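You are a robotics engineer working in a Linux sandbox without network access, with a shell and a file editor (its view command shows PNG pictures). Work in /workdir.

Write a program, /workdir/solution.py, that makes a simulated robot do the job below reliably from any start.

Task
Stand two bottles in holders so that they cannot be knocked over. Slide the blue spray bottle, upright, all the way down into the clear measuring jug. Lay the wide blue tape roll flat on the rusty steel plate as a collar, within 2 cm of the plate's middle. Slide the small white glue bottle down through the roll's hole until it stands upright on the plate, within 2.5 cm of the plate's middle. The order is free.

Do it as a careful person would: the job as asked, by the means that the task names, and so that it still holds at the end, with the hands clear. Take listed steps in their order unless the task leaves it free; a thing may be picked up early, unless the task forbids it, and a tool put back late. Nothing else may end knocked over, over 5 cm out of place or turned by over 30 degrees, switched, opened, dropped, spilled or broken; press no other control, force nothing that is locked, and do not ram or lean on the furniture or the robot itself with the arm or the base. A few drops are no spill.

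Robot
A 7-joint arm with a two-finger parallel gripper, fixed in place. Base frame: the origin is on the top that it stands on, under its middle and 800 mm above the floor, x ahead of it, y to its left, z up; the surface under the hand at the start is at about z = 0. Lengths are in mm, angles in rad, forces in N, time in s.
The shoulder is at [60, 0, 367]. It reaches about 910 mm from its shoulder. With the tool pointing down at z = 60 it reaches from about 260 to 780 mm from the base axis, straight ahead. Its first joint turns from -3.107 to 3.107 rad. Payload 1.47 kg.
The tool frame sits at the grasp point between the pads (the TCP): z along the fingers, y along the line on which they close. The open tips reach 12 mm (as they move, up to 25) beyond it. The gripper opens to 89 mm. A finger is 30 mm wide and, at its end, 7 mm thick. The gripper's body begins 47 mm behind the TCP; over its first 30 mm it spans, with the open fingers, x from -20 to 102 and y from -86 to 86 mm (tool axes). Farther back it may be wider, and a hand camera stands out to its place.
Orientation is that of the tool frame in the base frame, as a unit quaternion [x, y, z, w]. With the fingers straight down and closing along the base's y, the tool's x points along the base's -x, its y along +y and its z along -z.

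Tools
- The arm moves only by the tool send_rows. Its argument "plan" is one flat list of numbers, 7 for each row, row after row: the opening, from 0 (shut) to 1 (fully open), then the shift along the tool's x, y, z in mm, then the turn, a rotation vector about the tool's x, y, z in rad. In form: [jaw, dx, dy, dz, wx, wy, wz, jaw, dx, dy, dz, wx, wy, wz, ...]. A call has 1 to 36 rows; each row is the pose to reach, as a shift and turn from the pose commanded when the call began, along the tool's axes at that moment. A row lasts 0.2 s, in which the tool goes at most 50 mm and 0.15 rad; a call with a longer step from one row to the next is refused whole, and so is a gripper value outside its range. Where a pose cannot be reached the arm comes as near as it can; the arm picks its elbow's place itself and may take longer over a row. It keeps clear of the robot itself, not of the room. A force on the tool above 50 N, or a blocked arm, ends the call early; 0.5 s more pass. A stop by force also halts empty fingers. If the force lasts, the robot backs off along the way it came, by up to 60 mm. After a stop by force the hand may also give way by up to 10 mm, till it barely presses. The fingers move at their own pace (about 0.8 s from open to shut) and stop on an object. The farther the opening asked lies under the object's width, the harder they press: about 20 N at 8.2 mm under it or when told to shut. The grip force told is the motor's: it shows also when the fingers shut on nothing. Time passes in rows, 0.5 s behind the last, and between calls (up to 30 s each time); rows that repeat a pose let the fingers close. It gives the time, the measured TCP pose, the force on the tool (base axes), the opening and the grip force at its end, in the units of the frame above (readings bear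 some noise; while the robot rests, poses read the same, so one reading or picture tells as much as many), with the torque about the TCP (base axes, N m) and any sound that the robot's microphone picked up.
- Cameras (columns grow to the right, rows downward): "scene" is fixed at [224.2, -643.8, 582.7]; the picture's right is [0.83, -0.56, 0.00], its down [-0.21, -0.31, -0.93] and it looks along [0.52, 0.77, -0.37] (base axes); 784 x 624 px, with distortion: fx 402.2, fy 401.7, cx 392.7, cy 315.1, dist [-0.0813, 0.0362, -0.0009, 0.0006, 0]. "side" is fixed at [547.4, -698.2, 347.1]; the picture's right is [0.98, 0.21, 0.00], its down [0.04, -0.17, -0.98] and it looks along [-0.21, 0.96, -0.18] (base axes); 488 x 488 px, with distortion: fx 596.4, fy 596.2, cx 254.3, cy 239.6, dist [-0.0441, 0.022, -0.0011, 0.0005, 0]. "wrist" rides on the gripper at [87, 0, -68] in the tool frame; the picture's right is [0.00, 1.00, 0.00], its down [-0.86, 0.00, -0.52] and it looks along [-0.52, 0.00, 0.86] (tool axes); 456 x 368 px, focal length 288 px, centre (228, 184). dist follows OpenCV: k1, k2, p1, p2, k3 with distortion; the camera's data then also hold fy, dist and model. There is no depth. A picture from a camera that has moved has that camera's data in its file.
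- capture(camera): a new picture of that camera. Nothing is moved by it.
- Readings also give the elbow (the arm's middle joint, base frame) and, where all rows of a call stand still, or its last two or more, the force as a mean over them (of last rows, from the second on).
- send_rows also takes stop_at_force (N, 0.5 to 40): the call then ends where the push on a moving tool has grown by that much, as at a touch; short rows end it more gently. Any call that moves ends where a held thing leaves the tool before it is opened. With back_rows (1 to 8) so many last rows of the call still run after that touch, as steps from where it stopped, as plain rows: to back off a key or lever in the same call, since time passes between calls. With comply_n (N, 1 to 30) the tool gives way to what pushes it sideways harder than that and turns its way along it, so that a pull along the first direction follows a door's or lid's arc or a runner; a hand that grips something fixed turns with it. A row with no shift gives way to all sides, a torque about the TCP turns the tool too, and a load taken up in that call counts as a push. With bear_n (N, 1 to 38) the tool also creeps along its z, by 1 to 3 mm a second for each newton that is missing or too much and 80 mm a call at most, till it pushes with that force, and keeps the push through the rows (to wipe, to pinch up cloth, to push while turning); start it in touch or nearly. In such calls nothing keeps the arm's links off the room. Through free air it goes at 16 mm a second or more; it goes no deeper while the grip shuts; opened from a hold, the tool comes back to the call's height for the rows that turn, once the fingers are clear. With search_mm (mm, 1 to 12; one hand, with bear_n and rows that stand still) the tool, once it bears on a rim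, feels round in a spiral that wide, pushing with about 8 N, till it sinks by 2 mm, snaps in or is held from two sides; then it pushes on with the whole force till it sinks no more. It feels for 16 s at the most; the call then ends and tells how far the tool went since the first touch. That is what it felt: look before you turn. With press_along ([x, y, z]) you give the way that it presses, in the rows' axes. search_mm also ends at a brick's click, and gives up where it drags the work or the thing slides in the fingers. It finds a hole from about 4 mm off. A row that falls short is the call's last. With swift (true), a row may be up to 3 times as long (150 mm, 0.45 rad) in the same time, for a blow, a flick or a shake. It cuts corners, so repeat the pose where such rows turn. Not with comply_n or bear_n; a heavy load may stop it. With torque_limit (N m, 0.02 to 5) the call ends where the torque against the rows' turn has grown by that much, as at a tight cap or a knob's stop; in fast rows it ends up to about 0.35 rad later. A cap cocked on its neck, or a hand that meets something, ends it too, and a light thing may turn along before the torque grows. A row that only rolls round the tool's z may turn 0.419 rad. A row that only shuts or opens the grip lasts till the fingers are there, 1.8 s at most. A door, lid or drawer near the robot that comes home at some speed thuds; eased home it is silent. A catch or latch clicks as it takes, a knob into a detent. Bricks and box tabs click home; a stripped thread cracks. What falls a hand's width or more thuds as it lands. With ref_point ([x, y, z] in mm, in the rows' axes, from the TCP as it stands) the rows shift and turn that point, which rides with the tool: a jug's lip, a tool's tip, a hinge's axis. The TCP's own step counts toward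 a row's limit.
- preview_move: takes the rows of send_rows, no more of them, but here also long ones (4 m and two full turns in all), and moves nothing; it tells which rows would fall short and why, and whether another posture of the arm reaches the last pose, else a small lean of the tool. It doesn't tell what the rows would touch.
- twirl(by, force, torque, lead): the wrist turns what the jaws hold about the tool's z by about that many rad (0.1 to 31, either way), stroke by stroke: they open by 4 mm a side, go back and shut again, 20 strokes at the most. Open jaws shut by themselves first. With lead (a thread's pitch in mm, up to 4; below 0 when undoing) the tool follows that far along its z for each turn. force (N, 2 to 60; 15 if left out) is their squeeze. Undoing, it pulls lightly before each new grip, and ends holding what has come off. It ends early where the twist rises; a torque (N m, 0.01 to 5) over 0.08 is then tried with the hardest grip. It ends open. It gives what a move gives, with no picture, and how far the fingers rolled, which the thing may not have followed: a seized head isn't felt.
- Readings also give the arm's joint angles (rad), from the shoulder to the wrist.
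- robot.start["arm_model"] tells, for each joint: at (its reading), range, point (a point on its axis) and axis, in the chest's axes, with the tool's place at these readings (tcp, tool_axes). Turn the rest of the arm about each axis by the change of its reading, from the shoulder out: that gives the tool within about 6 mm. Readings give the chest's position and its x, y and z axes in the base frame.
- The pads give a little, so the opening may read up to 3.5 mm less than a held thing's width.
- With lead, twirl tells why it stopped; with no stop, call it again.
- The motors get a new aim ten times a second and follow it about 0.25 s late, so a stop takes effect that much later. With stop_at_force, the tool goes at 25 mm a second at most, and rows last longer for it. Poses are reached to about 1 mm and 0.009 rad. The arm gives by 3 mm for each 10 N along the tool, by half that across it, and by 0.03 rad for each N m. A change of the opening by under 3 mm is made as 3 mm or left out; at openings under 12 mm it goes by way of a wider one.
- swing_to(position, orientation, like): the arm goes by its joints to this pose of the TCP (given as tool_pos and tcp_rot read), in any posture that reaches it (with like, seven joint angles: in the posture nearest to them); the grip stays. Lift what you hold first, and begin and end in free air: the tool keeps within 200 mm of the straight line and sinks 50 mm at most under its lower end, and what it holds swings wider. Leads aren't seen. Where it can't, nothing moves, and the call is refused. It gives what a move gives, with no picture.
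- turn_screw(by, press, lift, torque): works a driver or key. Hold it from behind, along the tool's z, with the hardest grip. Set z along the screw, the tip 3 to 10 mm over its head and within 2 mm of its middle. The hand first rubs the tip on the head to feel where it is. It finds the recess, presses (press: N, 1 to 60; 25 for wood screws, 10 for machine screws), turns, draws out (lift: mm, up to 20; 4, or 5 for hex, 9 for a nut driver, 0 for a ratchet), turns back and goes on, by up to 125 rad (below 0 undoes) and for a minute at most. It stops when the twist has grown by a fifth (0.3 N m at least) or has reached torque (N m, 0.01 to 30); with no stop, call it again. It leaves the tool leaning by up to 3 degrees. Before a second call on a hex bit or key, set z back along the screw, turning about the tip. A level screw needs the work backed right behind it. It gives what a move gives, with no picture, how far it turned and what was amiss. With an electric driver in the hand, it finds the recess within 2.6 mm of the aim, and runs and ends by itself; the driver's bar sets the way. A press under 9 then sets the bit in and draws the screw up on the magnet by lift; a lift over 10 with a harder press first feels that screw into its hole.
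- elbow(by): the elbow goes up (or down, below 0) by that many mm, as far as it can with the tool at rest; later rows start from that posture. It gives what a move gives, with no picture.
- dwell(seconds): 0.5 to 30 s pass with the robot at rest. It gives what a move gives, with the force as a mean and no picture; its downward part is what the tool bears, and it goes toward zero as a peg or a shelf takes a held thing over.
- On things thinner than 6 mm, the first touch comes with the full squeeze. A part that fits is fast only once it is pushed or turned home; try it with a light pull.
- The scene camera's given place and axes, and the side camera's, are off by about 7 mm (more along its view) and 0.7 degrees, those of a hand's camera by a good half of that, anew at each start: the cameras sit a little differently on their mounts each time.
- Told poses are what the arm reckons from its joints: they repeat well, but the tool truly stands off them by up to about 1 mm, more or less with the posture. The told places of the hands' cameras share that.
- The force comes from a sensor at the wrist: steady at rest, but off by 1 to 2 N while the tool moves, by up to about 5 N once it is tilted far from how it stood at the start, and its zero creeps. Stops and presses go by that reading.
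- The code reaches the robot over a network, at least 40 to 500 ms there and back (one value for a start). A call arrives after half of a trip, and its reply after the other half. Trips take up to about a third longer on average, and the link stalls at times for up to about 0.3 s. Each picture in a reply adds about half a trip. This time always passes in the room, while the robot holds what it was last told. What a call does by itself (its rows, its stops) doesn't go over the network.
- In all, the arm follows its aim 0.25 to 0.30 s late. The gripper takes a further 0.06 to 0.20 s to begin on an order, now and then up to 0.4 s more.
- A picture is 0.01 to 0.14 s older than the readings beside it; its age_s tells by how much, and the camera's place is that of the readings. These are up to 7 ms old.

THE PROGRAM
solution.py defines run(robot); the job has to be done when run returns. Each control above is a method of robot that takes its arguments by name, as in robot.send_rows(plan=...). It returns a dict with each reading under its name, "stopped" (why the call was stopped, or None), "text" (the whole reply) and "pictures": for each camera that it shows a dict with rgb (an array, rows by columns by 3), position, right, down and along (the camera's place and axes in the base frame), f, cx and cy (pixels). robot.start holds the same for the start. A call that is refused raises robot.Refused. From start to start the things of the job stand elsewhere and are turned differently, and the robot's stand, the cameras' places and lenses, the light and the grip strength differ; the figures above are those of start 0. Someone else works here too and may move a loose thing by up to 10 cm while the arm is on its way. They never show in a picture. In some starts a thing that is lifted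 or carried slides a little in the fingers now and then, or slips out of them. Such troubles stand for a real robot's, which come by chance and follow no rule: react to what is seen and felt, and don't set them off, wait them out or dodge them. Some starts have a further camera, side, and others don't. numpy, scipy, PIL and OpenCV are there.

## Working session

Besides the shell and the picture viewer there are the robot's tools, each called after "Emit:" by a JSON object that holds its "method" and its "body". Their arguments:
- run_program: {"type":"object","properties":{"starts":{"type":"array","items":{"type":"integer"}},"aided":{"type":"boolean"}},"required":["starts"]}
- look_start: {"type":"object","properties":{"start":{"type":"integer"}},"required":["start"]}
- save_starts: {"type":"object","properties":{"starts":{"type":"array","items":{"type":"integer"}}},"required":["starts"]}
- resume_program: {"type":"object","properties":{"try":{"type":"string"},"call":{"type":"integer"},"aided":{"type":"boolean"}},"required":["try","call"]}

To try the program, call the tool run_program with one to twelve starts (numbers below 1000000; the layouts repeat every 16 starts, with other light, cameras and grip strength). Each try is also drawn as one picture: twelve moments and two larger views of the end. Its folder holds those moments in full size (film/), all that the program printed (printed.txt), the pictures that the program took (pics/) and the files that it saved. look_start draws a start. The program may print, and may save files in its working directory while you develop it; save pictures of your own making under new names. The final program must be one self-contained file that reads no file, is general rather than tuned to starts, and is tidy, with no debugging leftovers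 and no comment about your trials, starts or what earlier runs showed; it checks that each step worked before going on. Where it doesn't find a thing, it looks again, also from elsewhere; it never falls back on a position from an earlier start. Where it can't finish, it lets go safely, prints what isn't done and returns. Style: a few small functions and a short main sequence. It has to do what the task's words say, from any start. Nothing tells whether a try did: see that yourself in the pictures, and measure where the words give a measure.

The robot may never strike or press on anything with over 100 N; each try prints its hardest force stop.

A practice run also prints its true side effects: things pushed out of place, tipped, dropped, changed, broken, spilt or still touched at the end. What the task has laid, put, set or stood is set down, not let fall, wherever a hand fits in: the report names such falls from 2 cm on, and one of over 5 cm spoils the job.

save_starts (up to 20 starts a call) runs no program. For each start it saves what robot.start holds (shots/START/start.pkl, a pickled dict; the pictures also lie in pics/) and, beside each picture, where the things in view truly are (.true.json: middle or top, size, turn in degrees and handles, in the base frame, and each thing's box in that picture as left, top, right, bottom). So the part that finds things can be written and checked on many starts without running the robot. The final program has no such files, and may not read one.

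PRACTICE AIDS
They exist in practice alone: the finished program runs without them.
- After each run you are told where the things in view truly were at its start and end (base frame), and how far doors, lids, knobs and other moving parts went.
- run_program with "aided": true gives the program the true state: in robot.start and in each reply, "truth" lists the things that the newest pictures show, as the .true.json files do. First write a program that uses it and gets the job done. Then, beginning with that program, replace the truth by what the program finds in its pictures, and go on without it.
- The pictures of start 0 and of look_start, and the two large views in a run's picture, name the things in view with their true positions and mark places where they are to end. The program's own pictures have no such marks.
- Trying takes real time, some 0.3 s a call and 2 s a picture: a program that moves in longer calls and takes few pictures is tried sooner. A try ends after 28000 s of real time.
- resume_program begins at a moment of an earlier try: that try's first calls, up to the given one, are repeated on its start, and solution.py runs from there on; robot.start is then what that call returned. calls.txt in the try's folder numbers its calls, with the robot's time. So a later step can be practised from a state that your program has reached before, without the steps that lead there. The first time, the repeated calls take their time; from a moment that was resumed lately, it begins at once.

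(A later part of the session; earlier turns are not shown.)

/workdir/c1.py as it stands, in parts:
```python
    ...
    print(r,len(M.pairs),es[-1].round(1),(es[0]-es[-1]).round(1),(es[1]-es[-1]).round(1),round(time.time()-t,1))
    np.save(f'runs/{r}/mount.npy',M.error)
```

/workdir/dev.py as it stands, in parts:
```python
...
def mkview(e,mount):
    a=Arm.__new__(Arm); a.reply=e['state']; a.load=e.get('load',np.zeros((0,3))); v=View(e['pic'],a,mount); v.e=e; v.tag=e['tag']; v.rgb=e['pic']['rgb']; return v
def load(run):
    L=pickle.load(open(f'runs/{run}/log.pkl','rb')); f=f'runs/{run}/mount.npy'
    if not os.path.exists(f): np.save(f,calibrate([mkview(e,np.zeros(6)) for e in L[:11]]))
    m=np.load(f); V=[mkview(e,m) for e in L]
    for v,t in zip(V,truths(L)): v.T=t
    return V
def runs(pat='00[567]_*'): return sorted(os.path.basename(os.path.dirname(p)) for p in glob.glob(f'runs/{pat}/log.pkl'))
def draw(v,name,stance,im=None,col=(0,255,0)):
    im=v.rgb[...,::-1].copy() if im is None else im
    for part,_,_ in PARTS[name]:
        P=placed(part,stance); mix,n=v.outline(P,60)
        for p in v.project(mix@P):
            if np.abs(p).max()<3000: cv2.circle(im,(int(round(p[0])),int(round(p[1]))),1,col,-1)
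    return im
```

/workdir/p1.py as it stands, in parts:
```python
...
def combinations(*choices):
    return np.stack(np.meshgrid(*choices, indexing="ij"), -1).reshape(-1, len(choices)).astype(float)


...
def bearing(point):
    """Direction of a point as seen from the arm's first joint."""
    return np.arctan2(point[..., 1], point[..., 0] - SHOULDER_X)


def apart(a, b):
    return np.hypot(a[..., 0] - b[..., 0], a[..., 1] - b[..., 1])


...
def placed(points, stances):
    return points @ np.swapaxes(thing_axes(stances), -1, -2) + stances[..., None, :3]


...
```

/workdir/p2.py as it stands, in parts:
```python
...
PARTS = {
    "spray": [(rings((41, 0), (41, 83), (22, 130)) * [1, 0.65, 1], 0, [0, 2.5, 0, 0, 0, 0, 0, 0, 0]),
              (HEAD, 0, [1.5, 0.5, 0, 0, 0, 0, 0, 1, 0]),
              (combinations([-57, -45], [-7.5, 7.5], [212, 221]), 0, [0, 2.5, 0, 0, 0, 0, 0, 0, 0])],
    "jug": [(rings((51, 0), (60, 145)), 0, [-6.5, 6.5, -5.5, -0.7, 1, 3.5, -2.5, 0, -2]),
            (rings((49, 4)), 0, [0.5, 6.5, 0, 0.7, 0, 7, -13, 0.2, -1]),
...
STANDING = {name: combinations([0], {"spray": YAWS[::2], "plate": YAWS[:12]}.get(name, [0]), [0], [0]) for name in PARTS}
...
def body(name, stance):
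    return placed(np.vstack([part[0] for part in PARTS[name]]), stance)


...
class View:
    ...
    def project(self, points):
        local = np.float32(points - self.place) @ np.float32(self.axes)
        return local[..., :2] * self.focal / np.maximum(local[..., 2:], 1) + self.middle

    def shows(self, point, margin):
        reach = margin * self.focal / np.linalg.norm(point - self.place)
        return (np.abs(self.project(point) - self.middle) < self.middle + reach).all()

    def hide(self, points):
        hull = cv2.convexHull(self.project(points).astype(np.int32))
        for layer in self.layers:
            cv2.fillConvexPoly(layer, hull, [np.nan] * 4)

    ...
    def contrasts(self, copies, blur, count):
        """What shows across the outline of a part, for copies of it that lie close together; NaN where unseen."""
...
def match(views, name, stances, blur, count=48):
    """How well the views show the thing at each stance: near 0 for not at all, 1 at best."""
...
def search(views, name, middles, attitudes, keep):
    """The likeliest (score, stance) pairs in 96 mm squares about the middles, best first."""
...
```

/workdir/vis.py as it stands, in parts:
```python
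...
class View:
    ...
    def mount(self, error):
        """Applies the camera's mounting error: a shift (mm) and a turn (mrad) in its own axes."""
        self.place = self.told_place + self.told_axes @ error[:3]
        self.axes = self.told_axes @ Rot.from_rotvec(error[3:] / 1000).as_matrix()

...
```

```bash
cd /workdir && cat dev.py sv.py mine.py train.py; ls; ls runs
```

```text
import pickle, glob, sys, time, os, types
exec(open('p1.py').read()+open('p2.py').read()+open('p3.py').read())
cv2.setNumThreads(1)
np.set_printoptions(suppress=True, linewidth=200, precision=2)
NAMES = {"spray": "spray bottle", "jug": "measuring jug", "tape": "masking tape", "plate": "steel plate", "glue": "glue bottle", "pail": "red pail"}
def truths(L):
    T={}; out=[]
    for e in L:
        for t in e['truth'] or []:
            for k,n in NAMES.items():
                if t['name']==n:
                    a=np.radians(t['yaw']); off={"spray":8,"jug":-15}.get(k,0)
                    T[k]=np.array([t['centre'][0]+off*np.cos(a),t['centre'][1]+off*np.sin(a),t['foot_top_z'][0],a if k in('spray','plate','jug') else 0,0,0]); T[k+'_tilt']=t['tilt']
        out.append(dict(T))
    for o in out:
        for p in out:
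            for k in p: o.setdefault(k,p[k])
    return out
def mkview(e,mount):
    a=Arm.__new__(Arm); a.reply=e['state']; a.load=e.get('load',np.zeros((0,3))); v=View(e['pic'],a,mount); v.e=e; v.tag=e['tag']; v.rgb=e['pic']['rgb']; return v
def load(run):
    L=pickle.load(open(f'runs/{run}/log.pkl','rb')); f=f'runs/{run}/mount.npy'
    if not os.path.exists(f): np.save(f,calibrate([mkview(e,np.zeros(6)) for e in L[:11]]))
    m=np.load(f); V=[mkview(e,m) for e in L]
    for v,t in zip(V,truths(L)): v.T=t
    return V
def runs(pat='00[567]_*'): return sorted(os.path.basename(os.path.dirname(p)) for p in glob.glob(f'runs/{pat}/log.pkl'))
def draw(v,name,stance,im=None,col=(0,255,0)):
    im=v.rgb[...,::-1].copy() if im is None else im
    for part,_,_ in PARTS[name]:
        P=placed(part,stance); mix,n=v.outline(P,60)
        for p in v.project(mix@P):
            if np.abs(p).max()<3000: cv2.circle(im,(int(round(p[0])),int(round(p[1]))),1,col,-1)
    return im
from dev import *
ims=[]
for spec in sys.argv[2:]:
    r,idx=spec.split(':'); V=load(r)
    for i in idx.split(','):
        v=V[int(i)]; im=v.rgb[...,::-1].copy(); n=v.tag.split()[-1]; nxt=V[min(int(i)+1,len(V)-1)].e.get('belief',{})
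        if n in nxt and os.environ.get('D'): draw(v,n,nxt[n],im)
        if os.environ.get('M'): im[np.isnan(v.layers[0][...,0]),0]=160
        cv2.putText(im,f'{r[4:]} {i} {v.tag}',(4,14),0,0.5,(0,255,255),1); ims.append(im)
c=int(sys.argv[1])
while len(ims)%c: ims.append(0*ims[0])
cv2.imwrite('v/a.png',np.vstack([np.hstack(ims[i:i+c]) for i in range(0,len(ims),c)]))
from dev import *
from multiprocessing import Pool
G=combinations(np.arange(-100,1000,96),np.arange(-800,850,96),[0],[0],[0],[0]); r=np.hypot(G[:,0]-60,G[:,1]); G=G[(r>100)&(r<920)&(np.abs(bearing(G))<1.6)]
LOC=combinations([-96,0,96],[-96,0,96],[0],[0],[0],[0])
def feats(views,n,st,blur):
    out=[]
    for p,soft,w in PARTS[n]:
        c=placed(p,st[None]).astype('f4'); C=np.concatenate([v.contrasts(c,max(blur,soft),48)[0] for v in views]); out.append(C[np.isfinite(C).all(1)])
    return out, sum(map(len,out))+(0.1+0.12*len(views))*48*len(out)
def work(r):
    V=load(r); S=[v for v in V if v.tag=='survey']; D=[]; rng=np.random.default_rng(1); out=r
    for n in sys.argv[1].split(','):
        def group(kind,views,T,mids,keep):
            F=search(views,n,mids,keep); lim=30 if n=='glue' else 45
            neg=[f for f in F if np.linalg.norm(f[1][:2]-T[n][:2])>lim]; pos=None
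            if kind!='else':
                pos=refine(views,n,T[n],np.array([1,1,0,.02*(n in YAWS),0,0])*.3)
                D.append((n,kind,1,1,feats(views,n,pos[1],1))); D.append((n,kind,8,1,feats(views,n,pos[1]+np.r_[rng.uniform(-6,6,2),0,rng.uniform(-.13,.13)*(n in YAWS),0,0],8)))
            for s,st in neg[:6]: D.append((n,kind,1,0,feats(views,n,st,1))); D.append((n,kind,8,0,feats(views,n,st,8)))
            hit=any(np.linalg.norm(f[1][:2]-T[n][:2])<8 for f in F)
            return (f'{pos[0]:.2f}{"" if hit else "M"}' if pos else '')+'/'+(f'{neg[0][0]:.2f}' if neg else '-')
        out+=f' | {n} '+group('survey',S,S[-1].T,G,10)
        Lk=[v for v in V if v.tag=='look '+n][:2]; T=Lk[0].T; mid=np.r_[T[n][:2]+rng.uniform(-40,40,2),0,0,0,0]
        out+=' '+group('look',Lk,T,mid+LOC,4)+' '+group('one',Lk[:1],T,mid+LOC,3)+' '+group('one',Lk[1:],T,mid+LOC,3)
        for v in [v for v in V if v.tag=='hover '+n][:1]: out+=' h'+group('one',[v],v.T,np.r_[v.T[n][:2]+rng.uniform(-40,40,2),0,0,0,0]+LOC,3)
        o=[k for k in ('jug','spray','plate','tape','glue') if k!=n][rng.integers(4)]; Lo=[v for v in V if v.tag=='look '+o][:2]
        out+=' '+group('else',Lo,Lo[0].T,np.r_[Lo[0].T[o][:2],0,0,0,0]+LOC,3)
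    print(out,flush=True); return D
if __name__=='__main__':
    D=sum(Pool(2).map(work,runs(sys.argv[3] if len(sys.argv)>3 else '00[567]_*'),1),[]); pickle.dump(D,open(sys.argv[2],'wb'))
from dev import *
from scipy.optimize import minimize
D=sum([pickle.load(open(f,'rb')) for f in sys.argv[2:]],[])
SC=np.array([.15,.08,.06,.35,.12,.05,.03,.15,.1])
for n in sys.argv[1].split(','):
    d=[e for e in D if e[0]==n]; P=len(PARTS[n]); y=np.array([e[3] for e in d]); fine=np.array([e[2]==1 for e in d]); kind=np.array([e[1] for e in d]); den=np.array([e[4][1] for e in d])
    X=[np.concatenate([e[4][0][k] for e in d]).astype(float) for k in range(P)]; I=[np.concatenate([np.full(len(e[4][0][k]),i) for i,e in enumerate(d)]) for k in range(P)]
    w0=np.array([p[2] for p in PARTS[n]],float); sv=kind=='survey'
    th=np.where(fine,np.where(sv,.25,.3),np.where(sv,.18,.22)); wt=np.where(y==1,3,1)*np.where(fine,1,.6)*np.where(sv,2,1)
    def sc(w):
        E=[np.tanh(X[k]@w[k]) for k in range(P)]; return sum(np.bincount(I[k],E[k],len(d)) for k in range(P))/den,E
    def f(w):
        w=w.reshape(P,9)/SC; s,E=sc(w); z=(1-2*y)*(s-th)/.07; L=(wt*np.logaddexp(0,z)).sum()/wt.sum(); g=wt/(1+np.exp(-z))*(1-2*y)/.07/den/wt.sum()
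        G=np.array([X[k].T@(g[I[k]]*(1-E[k]**2)) for k in range(P)])/SC; u=w*SC; lam=.03/P
        return L+lam*(u**2).sum(),(G+2*lam*u).ravel()
    r=minimize(f,(w0*SC).ravel(),jac=True,method='L-BFGS-B',bounds=([(None,None)]*8+[(None,0)])*P); w=r.x.reshape(P,9)/SC
    print(n,f((w0*SC).ravel())[0].round(3),round(r.fun,3)); print(w.round(1).tolist())
    for ww in (w0,w):
        s,_=sc(ww)
        print('  ',*[f'{k}{"" if fi else "~"}: +{np.percentile(s[m&(y==1)],[0,50]) if (m&(y==1)).any() else ""} -{np.percentile(s[m&(y==0)],[100])}' for k in ('survey','look','one','else') for fi in (1,0) for m in [(kind==k)&(fine==fi)]])
aided.py
c1.py
c2.py
c3.py
c4.py
c5.py
c6.py
cands.pkl
collect.py
dbg.py
dev.py
kin.py
m1.pkl
mine.py
mont.py
motion.py
mv.py
o.txt
old
p1.py
p2.py
p3.py
pics
runs
shots
showlog.py
sight.py
solution.py
start0
summ.py
sv.py
t1.py
t2.py
t3.py
t4.py
t5.py
train.py
v
vis.py
003_start0
004_start0
005_start0
006_start1
006_start4
006_start5
006_start6
006_start7
006_start8
007_start10
007_start11
007_start12
007_start13
007_start14
007_start15
007_start2
007_start21
007_start3
007_start6
007_start8
007_start9
008_start0
008_start11
008_start14
008_start5
008_start6
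008_start8
```

View /workdir/start0/pics/000_scene.png

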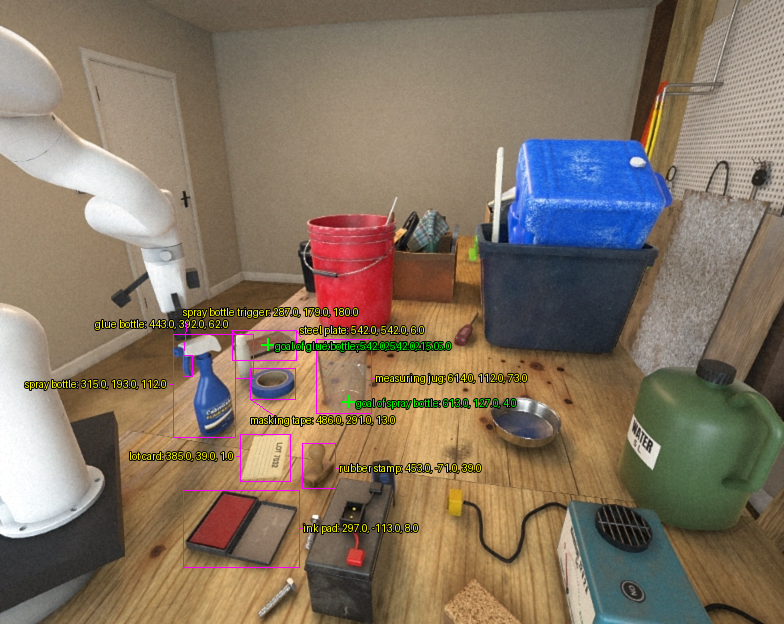

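```bash
cd /workdir && export OMP_NUM_THREADS=1 OPENBLAS_NUM_THREADS=1 && D=1 python sv.py 4 008_start8:27,28,35,36 007_start8:13,14,17,18 008_start5:22,23,24,25 && grep -v '^      ' runs/008_start8/dbg.txt | cut -c1-200 | head -70
```

```text
route [-1] 0.2s [145.41 318.76 560.     1.31   0.61] zmax 560.0
route [0] 0.1s [293.35 233.35 560.     0.79   0.61] zmax 560.0
route [1] 0.1s [378.76  85.41 560.     0.26   0.61] zmax 560.0
route [2] 0.1s [378.76 -85.41 560.    -0.26   0.61] zmax 560.0
route [3] 0.1s [ 293.35 -233.35  560.     -0.79    0.61] zmax 560.0
route [4] 0.1s [ 477.65 -326.3   550.      0.03    0.63] zmax 560.0
route [5] 0.1s [ 571.94 -137.17  550.     -0.96    0.63] zmax 550.0
route [6] 0.1s [587.98  46.19 550.     0.79   0.63] zmax 550.0
route [7] 0.1s [518.99 265.   550.    -0.17   0.63] zmax 550.0
route [8] 0.1s [434.77 374.77 550.     1.48   0.63] zmax 550.0
route [9] 0.1s [241.27 498.04 550.     0.52   0.63] zmax 550.0
survey [10] 50.5s [-0.23  2.05 -5.93 -3.15 -9.49 -6.08] {'spray': array([ 0.4,  1. , -0.7]), 'jug': array([1. , 1.1, 0. ]), 'tape': array([0.9, 0.2, 0.3]), 'plate': array([-595.8,  414.8,    0. ]), 'g
route [10] 0.1s [402.16 467.3  346.02   0.94   0.42] zmax 550.0
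route [11] 0.1s [455.42 472.87 341.41  -0.11   0.14] zmax 346.0
search_near [12] 3.7s spray 0.54 [410.42 477.93  -3.34   5.17   0.     0.  ] err [ 0.9  1.1 -3.3]
route [12] 0.1s [263.57 203.95 294.86   2.5    0.56] zmax 341.0
route [13] 0.1s [256.74 266.   294.13   0.93   0.14] zmax 295.0
search_near [14] 0.1s jug 0.41 [228.56 229.04   0.     0.     0.     0.  ] err [0.1 1.  0. ]
plan_pick [14] 0.4s ('spray', 'jug') [410.42 477.93 211.66   8.32   0.  ]
route [14] 0.1s [410.42 477.93 301.66   8.32   0.  ] zmax 302.0
search_near [15] 0.2s spray 0.46 [409.69 477.49  -1.09   5.17   0.     0.  ] err [ 0.2  0.7 -1.1]
has_moved [15] 0.2s spray False [ 0.9  1.1 -3.3]
search_near [16] 0.2s spray 0.51 [409.63 477.39  -1.58   5.17   0.     0.  ] err [ 0.1  0.6 -1.6]
has_moved [16] 0.2s spray False [ 0.9  1.1 -3.3]
route [16] 0.4s [228.45 228.64 404.94   0.94   0.  ] zmax 445.0
held_foot [16] 0.0s spray [0. 0. 0.] err [ 0.3 -0.5 -2.9]
search_near [17] 0.1s jug 0.55 [229.31 229.57   0.     0.     0.     0.  ] err [0.8 1.6 0. ]
has_moved [17] 0.1s jug False [0.1 1.  0. ]
lower [17] 0.0s True [-0.35  0.46 -3.14 -0.    0.  ]
route [17] 0.1s [237.88 243.72 350.49   0.94   0.28] zmax 350.0
route [18] 0.1s [256.83 165.51 338.94   1.99   0.7 ] zmax 350.0
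search_near [19] 1.6s spray 0.55 [228.35 232.02   2.77   4.08   0.     0.  ] err [ 0.   0.5 -1.2]
search_near [19] 0.1s jug 0.52 [228.96 229.15   0.     0.     0.     0.  ] err [0.5 1.1 0. ]
route [19] 0.1s [461.9  176.9  286.5    0.41   0.42] zmax 340.0
route [20] 0.1s [474.4  248.24 277.48   1.46   0.14] zmax 287.0
search_near [21] 0.1s tape 0.79 [466.46 179.53  -1.12   0.     0.03   0.  ] err [ 0.5  0.5 -1.1]
route [21] 0.1s [137.38 524.49 278.44   1.42   0.42] zmax 278.0
route [22] 0.1s [202.86 555.44 269.42   0.38   0.14] zmax 278.0
search_near [23] 0.2s plate 0.31 [135.09 537.55   0.     2.34   0.     0.  ] err [-598.9  422.5    0. ]
plan_pick [23] 0.5s ('tape', 'plate') [485.24 136.99  25.32   0.42   0.  ]
route [23] 0.1s [485.24 136.99 115.32   0.42   0.  ] zmax 269.0
search_near [24] 0.1s tape 0.48 [472.44 265.37  -4.84   0.     0.02  -0.06] err [-0.6  0.4 -4.8]
has_moved [24] 0.1s tape True [-0.6  0.4 -4.8]
route [24] 0.1s [468.19 263.34 281.37   0.57   0.42] zmax 281.0
route [25] 0.1s [469.28 335.76 272.35   1.62   0.14] zmax 282.0
search_near [26] 0.1s tape 0.78 [473.25 265.26  -1.35   0.     0.03  -0.02] err [ 0.3  0.3 -1.4]
route [26] 0.1s [134.34 532.21 278.44   1.43   0.42] zmax 278.0
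route [27] 0.1s [199.58 563.67 269.42   0.38   0.14] zmax 279.0
search_near [28] 0.2s plate 0.32 [134.89 537.76   0.     2.35   0.     0.  ] err [-599.1  422.8    0. ]
plan_pick [28] 0.5s ('tape', 'plate') [498.37 226.13  25.65   0.57   0.  ]
route [28] 0.1s [498.37 226.13 115.65   0.57   0.  ] zmax 269.0
search_near [29] 0.1s tape 0.72 [474.46 266.06  -1.15   0.    -0.     0.01] err [ 1.5  1.1 -1.2]
has_moved [29] 0.1s tape False [ 0.3  0.3 -1.4]
search_near [30] 0.1s tape 0.68 [474.69 266.    -0.84   0.    -0.     0.  ] err [ 1.7  1.  -0.8]
has_moved [30] 0.1s tape False [ 0.3  0.3 -1.4]
route [30] 0.3s [180.99 531.31 102.44   1.43  -0.01] zmax 271.0
held_foot [31] 0.0s tape [ 1.07  1.79 -0.01] err [ 0.3  0.9 -0.4]
search_near [32] 0.1s plate 0.34 [ 85.48 589.39   0.     2.35   0.     0.  ] err [-648.5  474.4    0. ]
has_moved [32] 0.1s plate True [-648.5  474.4    0. ]
route [32] 0.1s [130.14 586.41 102.44   1.53  -0.01] zmax 102.0
held_foot [33] 0.0s tape [-0.06  0.27  0.  ] err [ 0.3  1.3 -0.9]
search_near [34] 0.1s plate 0.19 [ 99.68 531.84   0.     0.79   0.     0.  ] err [-634.3  416.8    0. ]
has_moved [34] 0.1s plate False [-648.5  474.4    0. ]
lower [34] 0.0s True [  0.22   0.81 -13.24  -0.     0.  ]
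route [34] 0.1s [ 83.43 584.1  298.24   1.53   0.42] zmax 298.0
route [35] 0.1s [145.25 621.84 289.22   0.48   0.14] zmax 299.0
search_near [36] 0.1s tape 0.81 [ 85.96 588.49  -1.06   0.    -0.     0.01] err [ 1.   0.5 -1.1]
search_near [36] 0.2s plate 0.35 [132.4  540.04   0.     2.39   0.     0.  ] err [-601.6  425.     0. ]
plan_pick [36] 0.6s ('tape', 'plate') [ 39.5  590.54  25.85   1.53   0.  ]
route [36] 0.1s [ 39.5  590.54 115.85   1.53   0.  ] zmax 290.0
```

View /workdir/v/a.png

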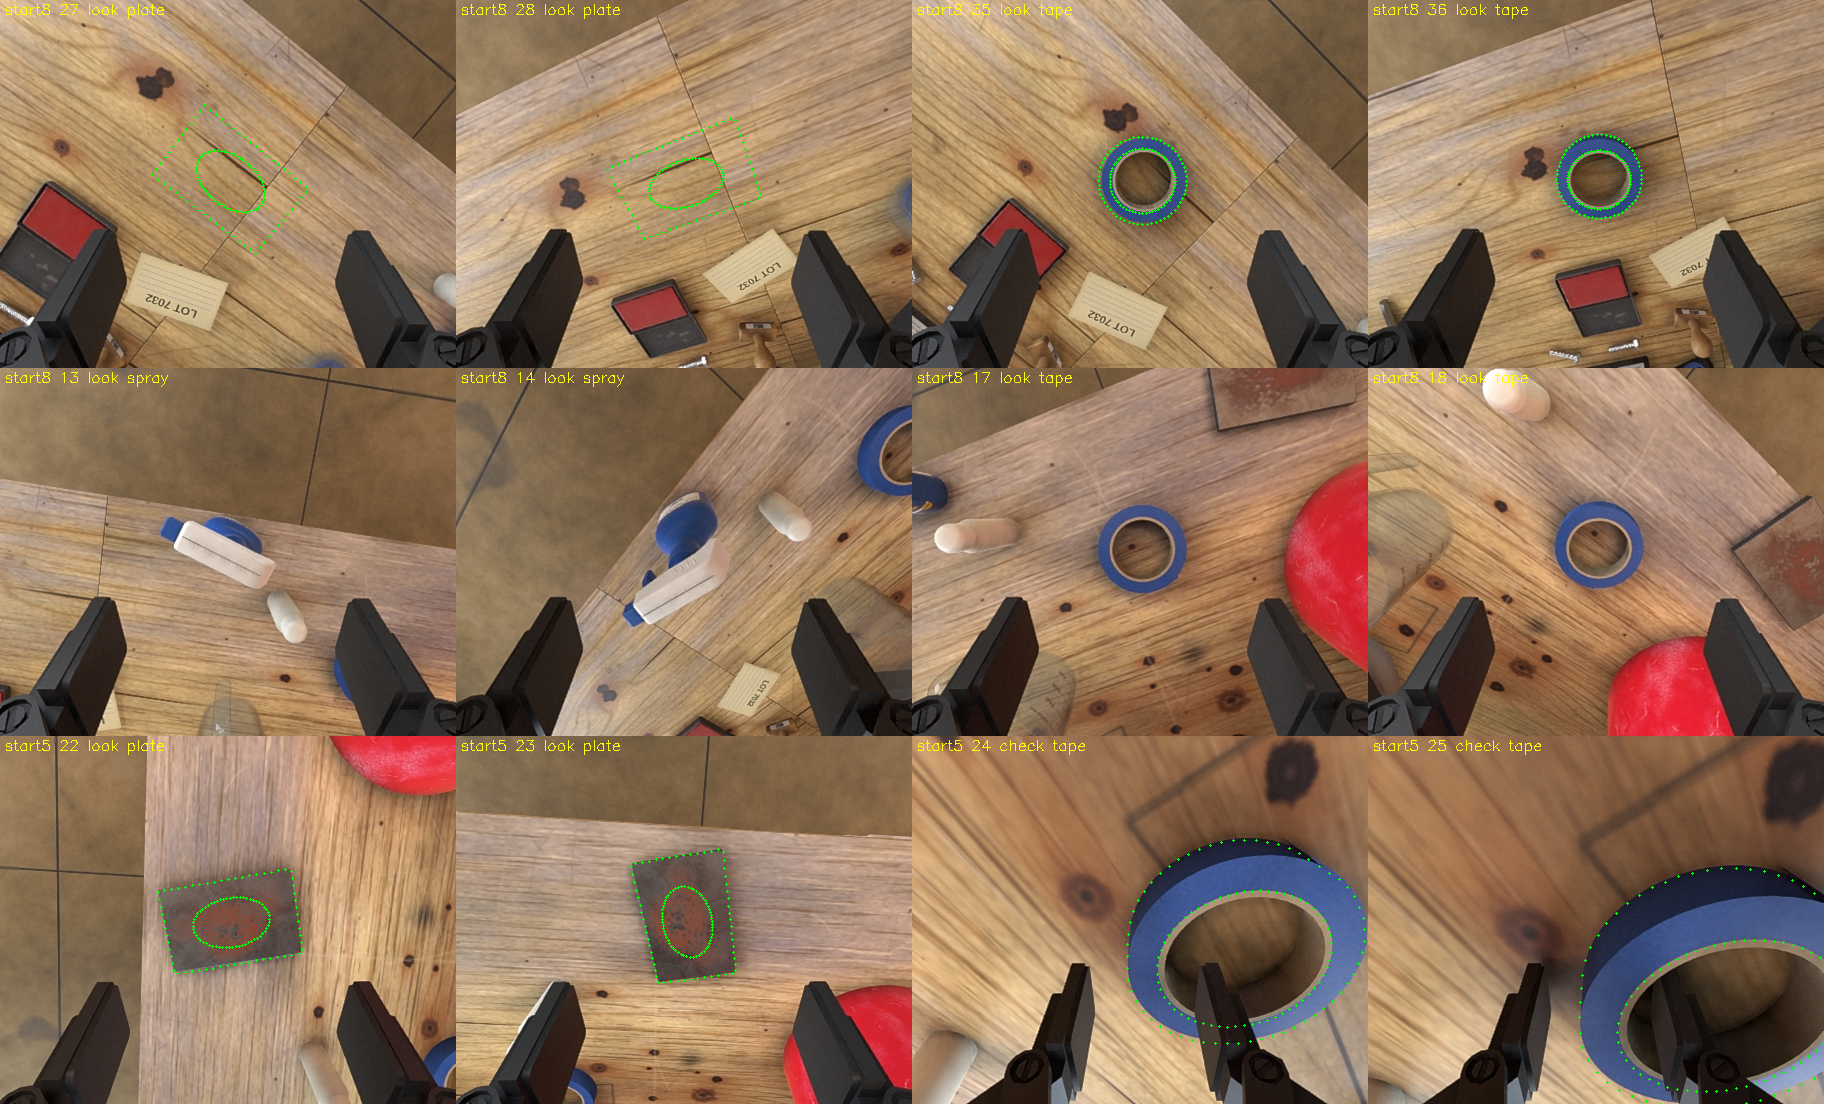

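```bash
cd /workdir && cat > mine.py <<'EOF'
from dev import *
from multiprocessing import Pool
G=combinations(*[np.arange(-960,1060,96)]*2); r=np.hypot(G[:,0]-60,G[:,1]); G=G[(r>100)&(r<980)&(np.abs(bearing(G))<2)]
LOC=combinations([-96,0,96],[-96,0,96]); WIDE=combinations(*[[-192,-96,0,96,192]]*2)
def feats(views,n,st,blur):
    out=[]
    for p,soft,w in PARTS[n]:
        c=placed(p,st[None]).astype('f4'); size=np.ptp(p,axis=0).max()
        C=np.concatenate([np.zeros((0,9),'f4')]+[v.contrasts(c,max(blur,soft),48)[0] for v in views if v.shows(c[0].mean(0),size/2+100)]); out.append(C[np.isfinite(C).all(1)])
    return out, sum(map(len,out))+(0.1+0.12*len(views))*48*len(out)
def aim(v):
    d=v.axes[:,2]; return (v.place-d*v.place[2]/d[2])[:2]
def snap(views,n,st):
    rng=np.random.default_rng(0); sp=np.array([1,1,.3*(n in('tape','glue','spray')),.02*(n in('spray','plate')),0,0])
    for blur in (2,1.5,1,.7):
        t=st+rng.normal(size=(100,6))*sp*blur; st=t[np.argsort(-match(views,n,t,blur))[:8]].mean(0)
    return match(views,n,st[None],1)[0],st
def work(r):
    V=load(r); S=V[:11]; D=[]; rng=np.random.default_rng(int(time.time())); out=r[4:]
    groups=[]; i=11
    while i<len(V):
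        if V[i].tag.startswith('look') and i+1<len(V) and V[i+1].tag==V[i].tag: groups.append((i,V[i:i+2])); i+=2
        else: groups.append((i,V[i:i+1])); i+=1
    for n in sys.argv[1].split(','):
        res={}
        def group(kind,i,views,T,mids,keep,positive):
            F=search(views,n,mids,STANDING[n],keep); lim=30 if n=='glue' else 45
            neg=[f for f in F if apart(f[1],T[n])>lim]; R=res.setdefault(kind,[[],[]])
            if positive:
                pos=snap(views,n,T[n]); R[0].append(pos[0] if any(apart(f[1],T[n])<10 for f in F) else -pos[0])
                D.append((n,kind,1,1,feats(views,n,pos[1],1),(r,i,pos[1]))); D.append((n,kind,8,1,feats(views,n,pos[1]+np.r_[rng.uniform(-6,6,2),0,rng.uniform(-.13,.13)*(n in('spray','plate')),0,0],8),(r,i,pos[1])))
            for s,st in neg[:6]: D.append((n,kind,1,0,feats(views,n,st,1),(r,i,st))); D.append((n,kind,8,0,feats(views,n,st,8),(r,i,st))); R[1].append(s)
        group('survey',0,S,S[-1].T,G,8,True)
        for i,g in groups:
            T=g[0].T; tag=g[0].tag.split()
            if tag[0]=='survey' or T.get(n+'_tilt',0)>10: continue
            covered=n=='plate' and apart(T['tape'],T['plate'])<120
            if covered:
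                g=[mkview(v.e,np.load(f'runs/{r}/mount.npy')) for v in g]
                for v in g:
                    v.hide(body('tape',T['tape']))
                    if apart(T['glue'],T['plate'])<60: v.hide(body('glue',T['glue']))
            mine=tag[-1]==n and g[0].shows(T[n][:3],0) or (covered and len(g)==2 and apart(aim(g[0]),T[n])<120)
            if T[n][2]>30 or tag[0]=='held' and n=='tape': continue
            if len(g)==2:
                group('cover' if covered and mine else 'look',i,g,T,aim(g[0])+rng.uniform(-48,48,2)+WIDE,3,mine and not (n=='jug' and apart(T['jug'],T['spray'])<50))
                if mine and not covered and not (n=='jug' and apart(T['jug'],T['spray'])<50):
                    for k in (0,1): group('one',i+k,g[k:k+1],T,T[n][:2]+rng.uniform(-48,48,2)+LOC,3,True)
            elif tag[-1]==n and tag[0] in('check','hover'): group('one',i,g,T,aim(g[0])+rng.uniform(-48,48,2)+LOC,3,mine)
        out+=f' | {n}'+''.join(f" {k[0]} {min(p) if p else np.nan:.2f}/{max(q+[0]):.2f}".replace('0.','.').replace('nan','') for k,(p,q) in res.items())
    print(out,flush=True); return D
if __name__=='__main__':
    D=sum(Pool(2).map(work,runs(sys.argv[3] if len(sys.argv)>3 else '0*'),1),[]); pickle.dump(D,open(sys.argv[2],'wb'))
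EOF
export OMP_NUM_THREADS=1 OPENBLAS_NUM_THREADS=1; time python mine.py plate,glue,tape,jug,spray m2.pkl '00[5-8]_*'
```

```text
start0 | plate s .39/.30 l .53/.38 o .46/.26 c .45/.18 | glue s .60/.30 l .64/.29 o .58/.28 | tape s .71/.13 l .79/.29 o .74/.11 | jug s .53/.21 l /.25 | spray s .49/.16 l .54/.15 o .46/.25
start1 | plate s .57/.24 l .60/.31 o .55/.24 c .55/.19 | glue s .62/.28 l .74/.34 o .64/.28 | tape s .81/.13 l .80/.12 o .72/.13 | jug s .52/.29 l /.30 | spray s .48/.15 l .54/.22 o .47/.21
start4 | plate s .55/.23 l .61/.27 o .58/.24 c .59/.25 | glue s .59/.31 l .71/.25 o .66/.32 | tape s .80/.13 l .81/.13 o .72/.17 | jug s .52/.31 l /.33 | spray s .50/.17 l .58/.20 o .56/.31
start5 | plate s .51/.19 l .55/.37 o .49/.23 c .47/.21 | glue s .63/.24 l .69/.31 o .53/.18 | tape s .70/.10 l .81/.11 o .75/.19 | jug s .35/.21 l /.28 | spray s .42/.18 l .61/.26 o .53/.28
start6 | plate s .53/.27 l .61/.30 o .58/.20 c .58/.23 | glue s .61/.25 l .76/.30 o .66/.26 | tape s .66/.10 l .79/.18 o .75/.11 | jug s .43/.28 l .50/.34 o .45/.26 | spray s .54/.15 l .50/.39 o .47/.26
start7 | plate s .37/.28 l .47/.26 o .46/.24 c .40/.21 | glue s .58/.30 l .68/.26 o .64/.27 | tape s .78/.12 l .78/.10 o .70/.11 | jug s .46/.22 l /.19 | spray s .50/.19 l .55/.17 o .48/.23
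start8 | plate s .32/.28 l .55/.27 o .47/.26 c .53/.26 | glue s .58/.23 l .64/.34 o .49/.37 | tape s .74/.10 l .79/.13 o .72/.12 | jug s .40/.24 l /.40 | spray s .56/.21 l .54/.20 o .46/.17
start10 | plate s .49/.22 l .59/.35 o .55/.20 | glue s .61/.34 l .58/.29 o .48/.18 | tape s .73/.12 l .78/.15 o .74/.13 | jug s .46/.24 l .53/.35 o .48/.08 | spray s .39/.18 l .48/.28 o .45/.22
start11 | plate s .46/.21 l .55/.24 o .51/.17 | glue s .58/.29 l .63/.27 o .57/.13 | tape s .76/.11 l .77/.13 o .73/.11 | jug s .36/.31 l .46/.28 o .44/.14 | spray s .37/.17 l .45/.25 o .43/.23
start12 | plate s .55/.26 l .58/.32 o .54/.19 | glue s .62/.33 l .69/.30 o .66/.24 | tape s .76/.13 l .82/.17 o .78/.11 | jug s .46/.29 l .49/.32 o .41/.14 | spray s .52/.20 l .52/.20 o .46/.25
start13 | plate s .56/.25 l .68/.36 o .63/.20 | glue s .61/.33 l .73/.23 o .70/.27 | tape s .77/.11 l .80/.16 o .77/.11 | jug s .46/.29 l .52/.30 o .46/.15 | spray s .53/.18 l .53/.27 o -.49/.21
start14 | plate s .48/.25 l .54/.27 o .51/.23 | glue s .68/.35 l .71/.34 o .65/.19 | tape s .78/.14 l .81/.14 o .77/.12 | jug s .46/.30 l .52/.38 o .47/.09 | spray s .46/.16 l .56/.36 o .52/.25
start15 | plate s .51/.25 l .58/.33 o .52/.17 | glue s .58/.36 l .66/.34 o .61/.31 | tape s .79/.14 l .81/.24 o .77/.12 | jug s .46/.22 l .45/.37 o .37/.36 | spray s .59/.18 l .53/.21 o .47/.21
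start2 | plate s .57/.22 l .64/.28 o .60/.26 | glue s .58/.32 l .68/.36 o .62/.23 | tape s .78/.12 l .79/.14 o .76/.11 | jug s .48/.19 l .51/.35 o .50/.15 | spray s .45/.17 l .52/.26 o .49/.20
start21 | plate s .55/.22 l .60/.45 o .58/.24 | glue s .69/.23 l .69/.29 o .61/.22 | tape s .77/.11 l .81/.13 o .78/.11 | jug s .37/.25 l .51/.33 o .44/.15 | spray s .54/.17 l .62/.29 o .60/.27
start3 | plate s .56/.22 l .66/.26 o .62/.26 | glue s .61/.31 l .66/.31 o .55/.18 | tape s .77/.12 l .82/.18 o .78/.11 | jug s .39/.27 l .48/.27 o .43/.17 | spray s .47/.16 l .52/.19 o .50/.22
start6 | plate s .46/.27 l .62/.30 o .59/.20 | glue s .56/.26 l .75/.30 o .73/.25 | tape s .70/.17 l .79/.21 o .75/.12 | jug s .39/.28 l .51/.35 o .46/.13 | spray s .57/.17 l .51/.38 o .47/.22
start8 | plate s .26/.28 l .61/.33 o .58/.26 | glue s .58/.24 l .63/.33 o .49/.20 | tape s .71/.16 l .79/.13 o .76/.10 | jug s .34/.21 l .50/.34 o .42/.19 | spray s .55/.18 l .54/.24 o .48/.20
start9 | plate s .42/.22 l .55/.35 o .50/.43 | glue s .62/.35 l .59/.31 o .52/.14 | tape s .76/.12 l .79/.14 o .75/.10 | jug s .48/.26 l .46/.35 o .40/.10 | spray s .45/.13 l .57/.39 o .53/.25
start0 | plate s .39/.24 l .53/.38 o .39/.25 c .45/.20 | glue s .59/.36 l .62/.30 o -.16/.34 | tape s .77/.13 l .73/.13 o .64/.13 | jug s .50/.20 l .52/.30 o -.47/.21 | spray s .48/.13 l .54/.26 o .34/.26
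start11 | plate s .47/.22 l .57/.32 o -.27/.30 c .51/.22 | glue s .59/.30 l .61/.38 o .37/.25 | tape s .76/.12 l .71/.10 o .55/.16 | jug s .36/.31 l .43/.25 o -.49/.21 | spray s .38/.17 l .45/.22 o .32/.25
start14 | plate s .48/.27 l .55/.28 o -.18/.36 c .54/.21 | glue s .69/.36 l .70/.36 o .38/.25 | tape s .78/.14 l .76/.12 o .63/.13 | jug s .46/.30 l .50/.39 o .47/.12 | spray s .48/.16 l .54/.24 o .37/.25
start5 | plate s .50/.25 l .61/.33 o .39/.22 c .56/.19 | glue s .69/.21 l .67/.27 o -.46/.29 | tape s .76/.12 l .76/.14 o .64/.13 | jug s .36/.26 l .54/.30 o .50/.18 | spray s .51/.15 l .56/.27 o .37/.31
start6 | plate s .44/.27 l .58/.47 o -.32/.26 c .57/.30 | glue s .58/.25 l .71/.41 o .47/.35 | tape s .70/.17 l .76/.11 o .63/.18 | jug s .40/.28 l .39/.39 o -.45/.16 | spray s .57/.19 l .51/.33 o .39/.30
start8 | plate s .24/.28 l /.36 o /.34 | glue s .59/.21 l .62/.34 o .49/.18 | tape s .68/.16 l .78/.15 o .68/.15 | jug s .35/.20 l .42/.43 o -.54/.18 | spray s .57/.18 l .53/.22 o .46/.21
real	7m41.019s
user	14m55.776s
sys	0m2.280s
```

```bash
cd /workdir && cat > worst.py <<'EOF'
from dev import *
D=sum([pickle.load(open(f,'rb')) for f in sys.argv[2:]],[]); ims=[]; C={}
for n in sys.argv[1].split(','):
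    d=[e for e in D if e[0]==n and e[2]==1 and len(e)>5]
    s=np.array([sum(np.tanh(X@p[2]).sum() for X,p in zip(e[4][0],PARTS[n]))/e[4][1] for e in d]); y=np.array([e[3] for e in d])
    for idx in ([i for i in np.argsort(-s) if y[i]==0][:6],[i for i in np.argsort(s) if y[i]==1][:6]):
        for i in idx:
            r,k,st=d[i][5]; V=C.setdefault(r,None) or C.__setitem__(r,load(r)) or C[r]
            v=V[k] if k else max(V[:11],key=lambda v:-np.abs(v.project(st[:3])-v.middle).max())
            im=draw(v,n,st); im[np.isnan(v.layers[0][...,0]),0]=160; im=cv2.resize(im,(304,245),interpolation=cv2.INTER_AREA); cv2.putText(im,f'{r[2:]} {k} {d[i][1]} {y[i]} {s[i]:.2f}',(4,14),0,0.5,(0,255,255),1); ims.append(im)
cv2.imwrite('v/a.png',np.vstack([np.hstack(ims[i:i+6]) for i in range(0,len(ims),6)]))
EOF
export OMP_NUM_THREADS=1 OPENBLAS_NUM_THREADS=1; python worst.py plate,jug,glue m2.pkl
```

```text
bash:  2781 Killed                     python worst.py plate,jug,glue m2.pkl
```

View /workdir/v/a.png

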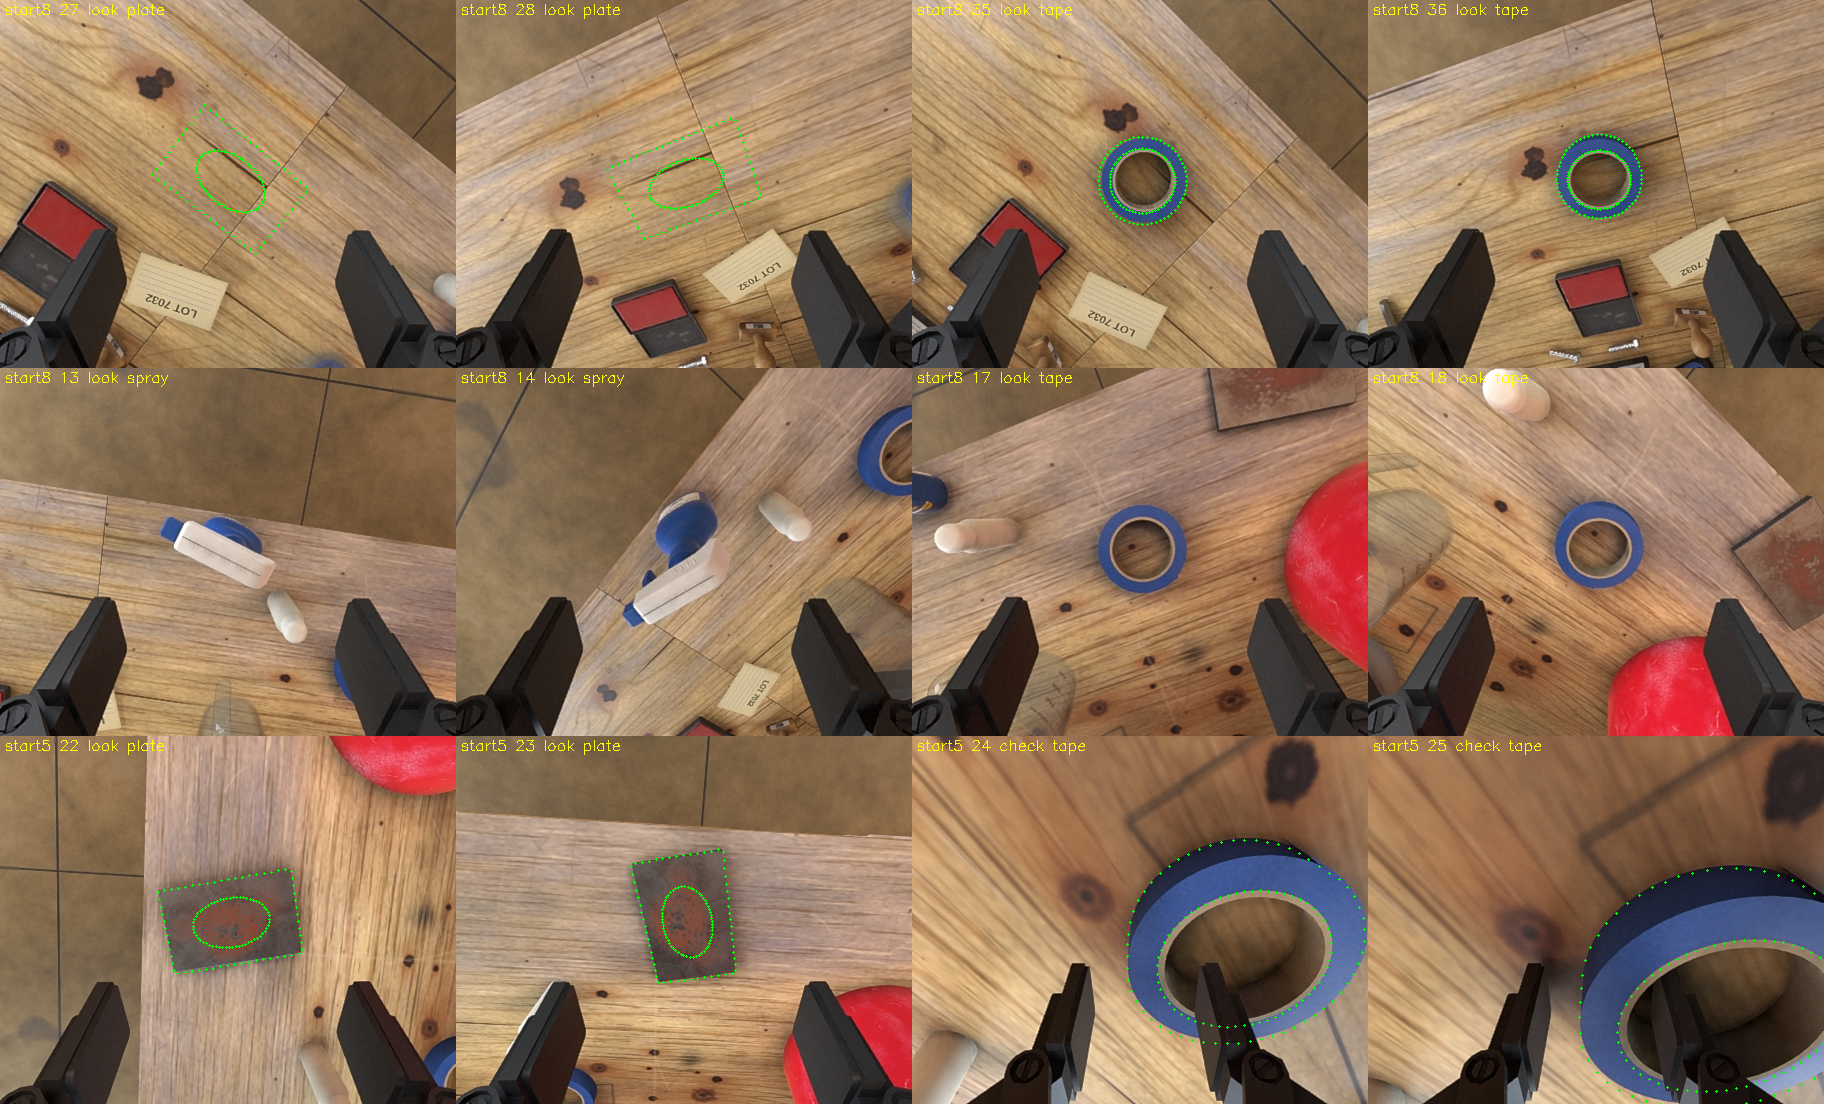

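```bash
cd /workdir && sed -i 's/V=C.setdefault(r,None) or C.__setitem__(r,load(r)) or C\[r\]/V=load(r)/' worst.py && export OMP_NUM_THREADS=1 OPENBLAS_NUM_THREADS=1; free -m | head -2; python worst.py plate,jug,glue m2.pkl && echo ok
```

```text
               total        used        free      shared  buff/cache   available
Mem:            3984         282        3789          13          72        3701
ok
```

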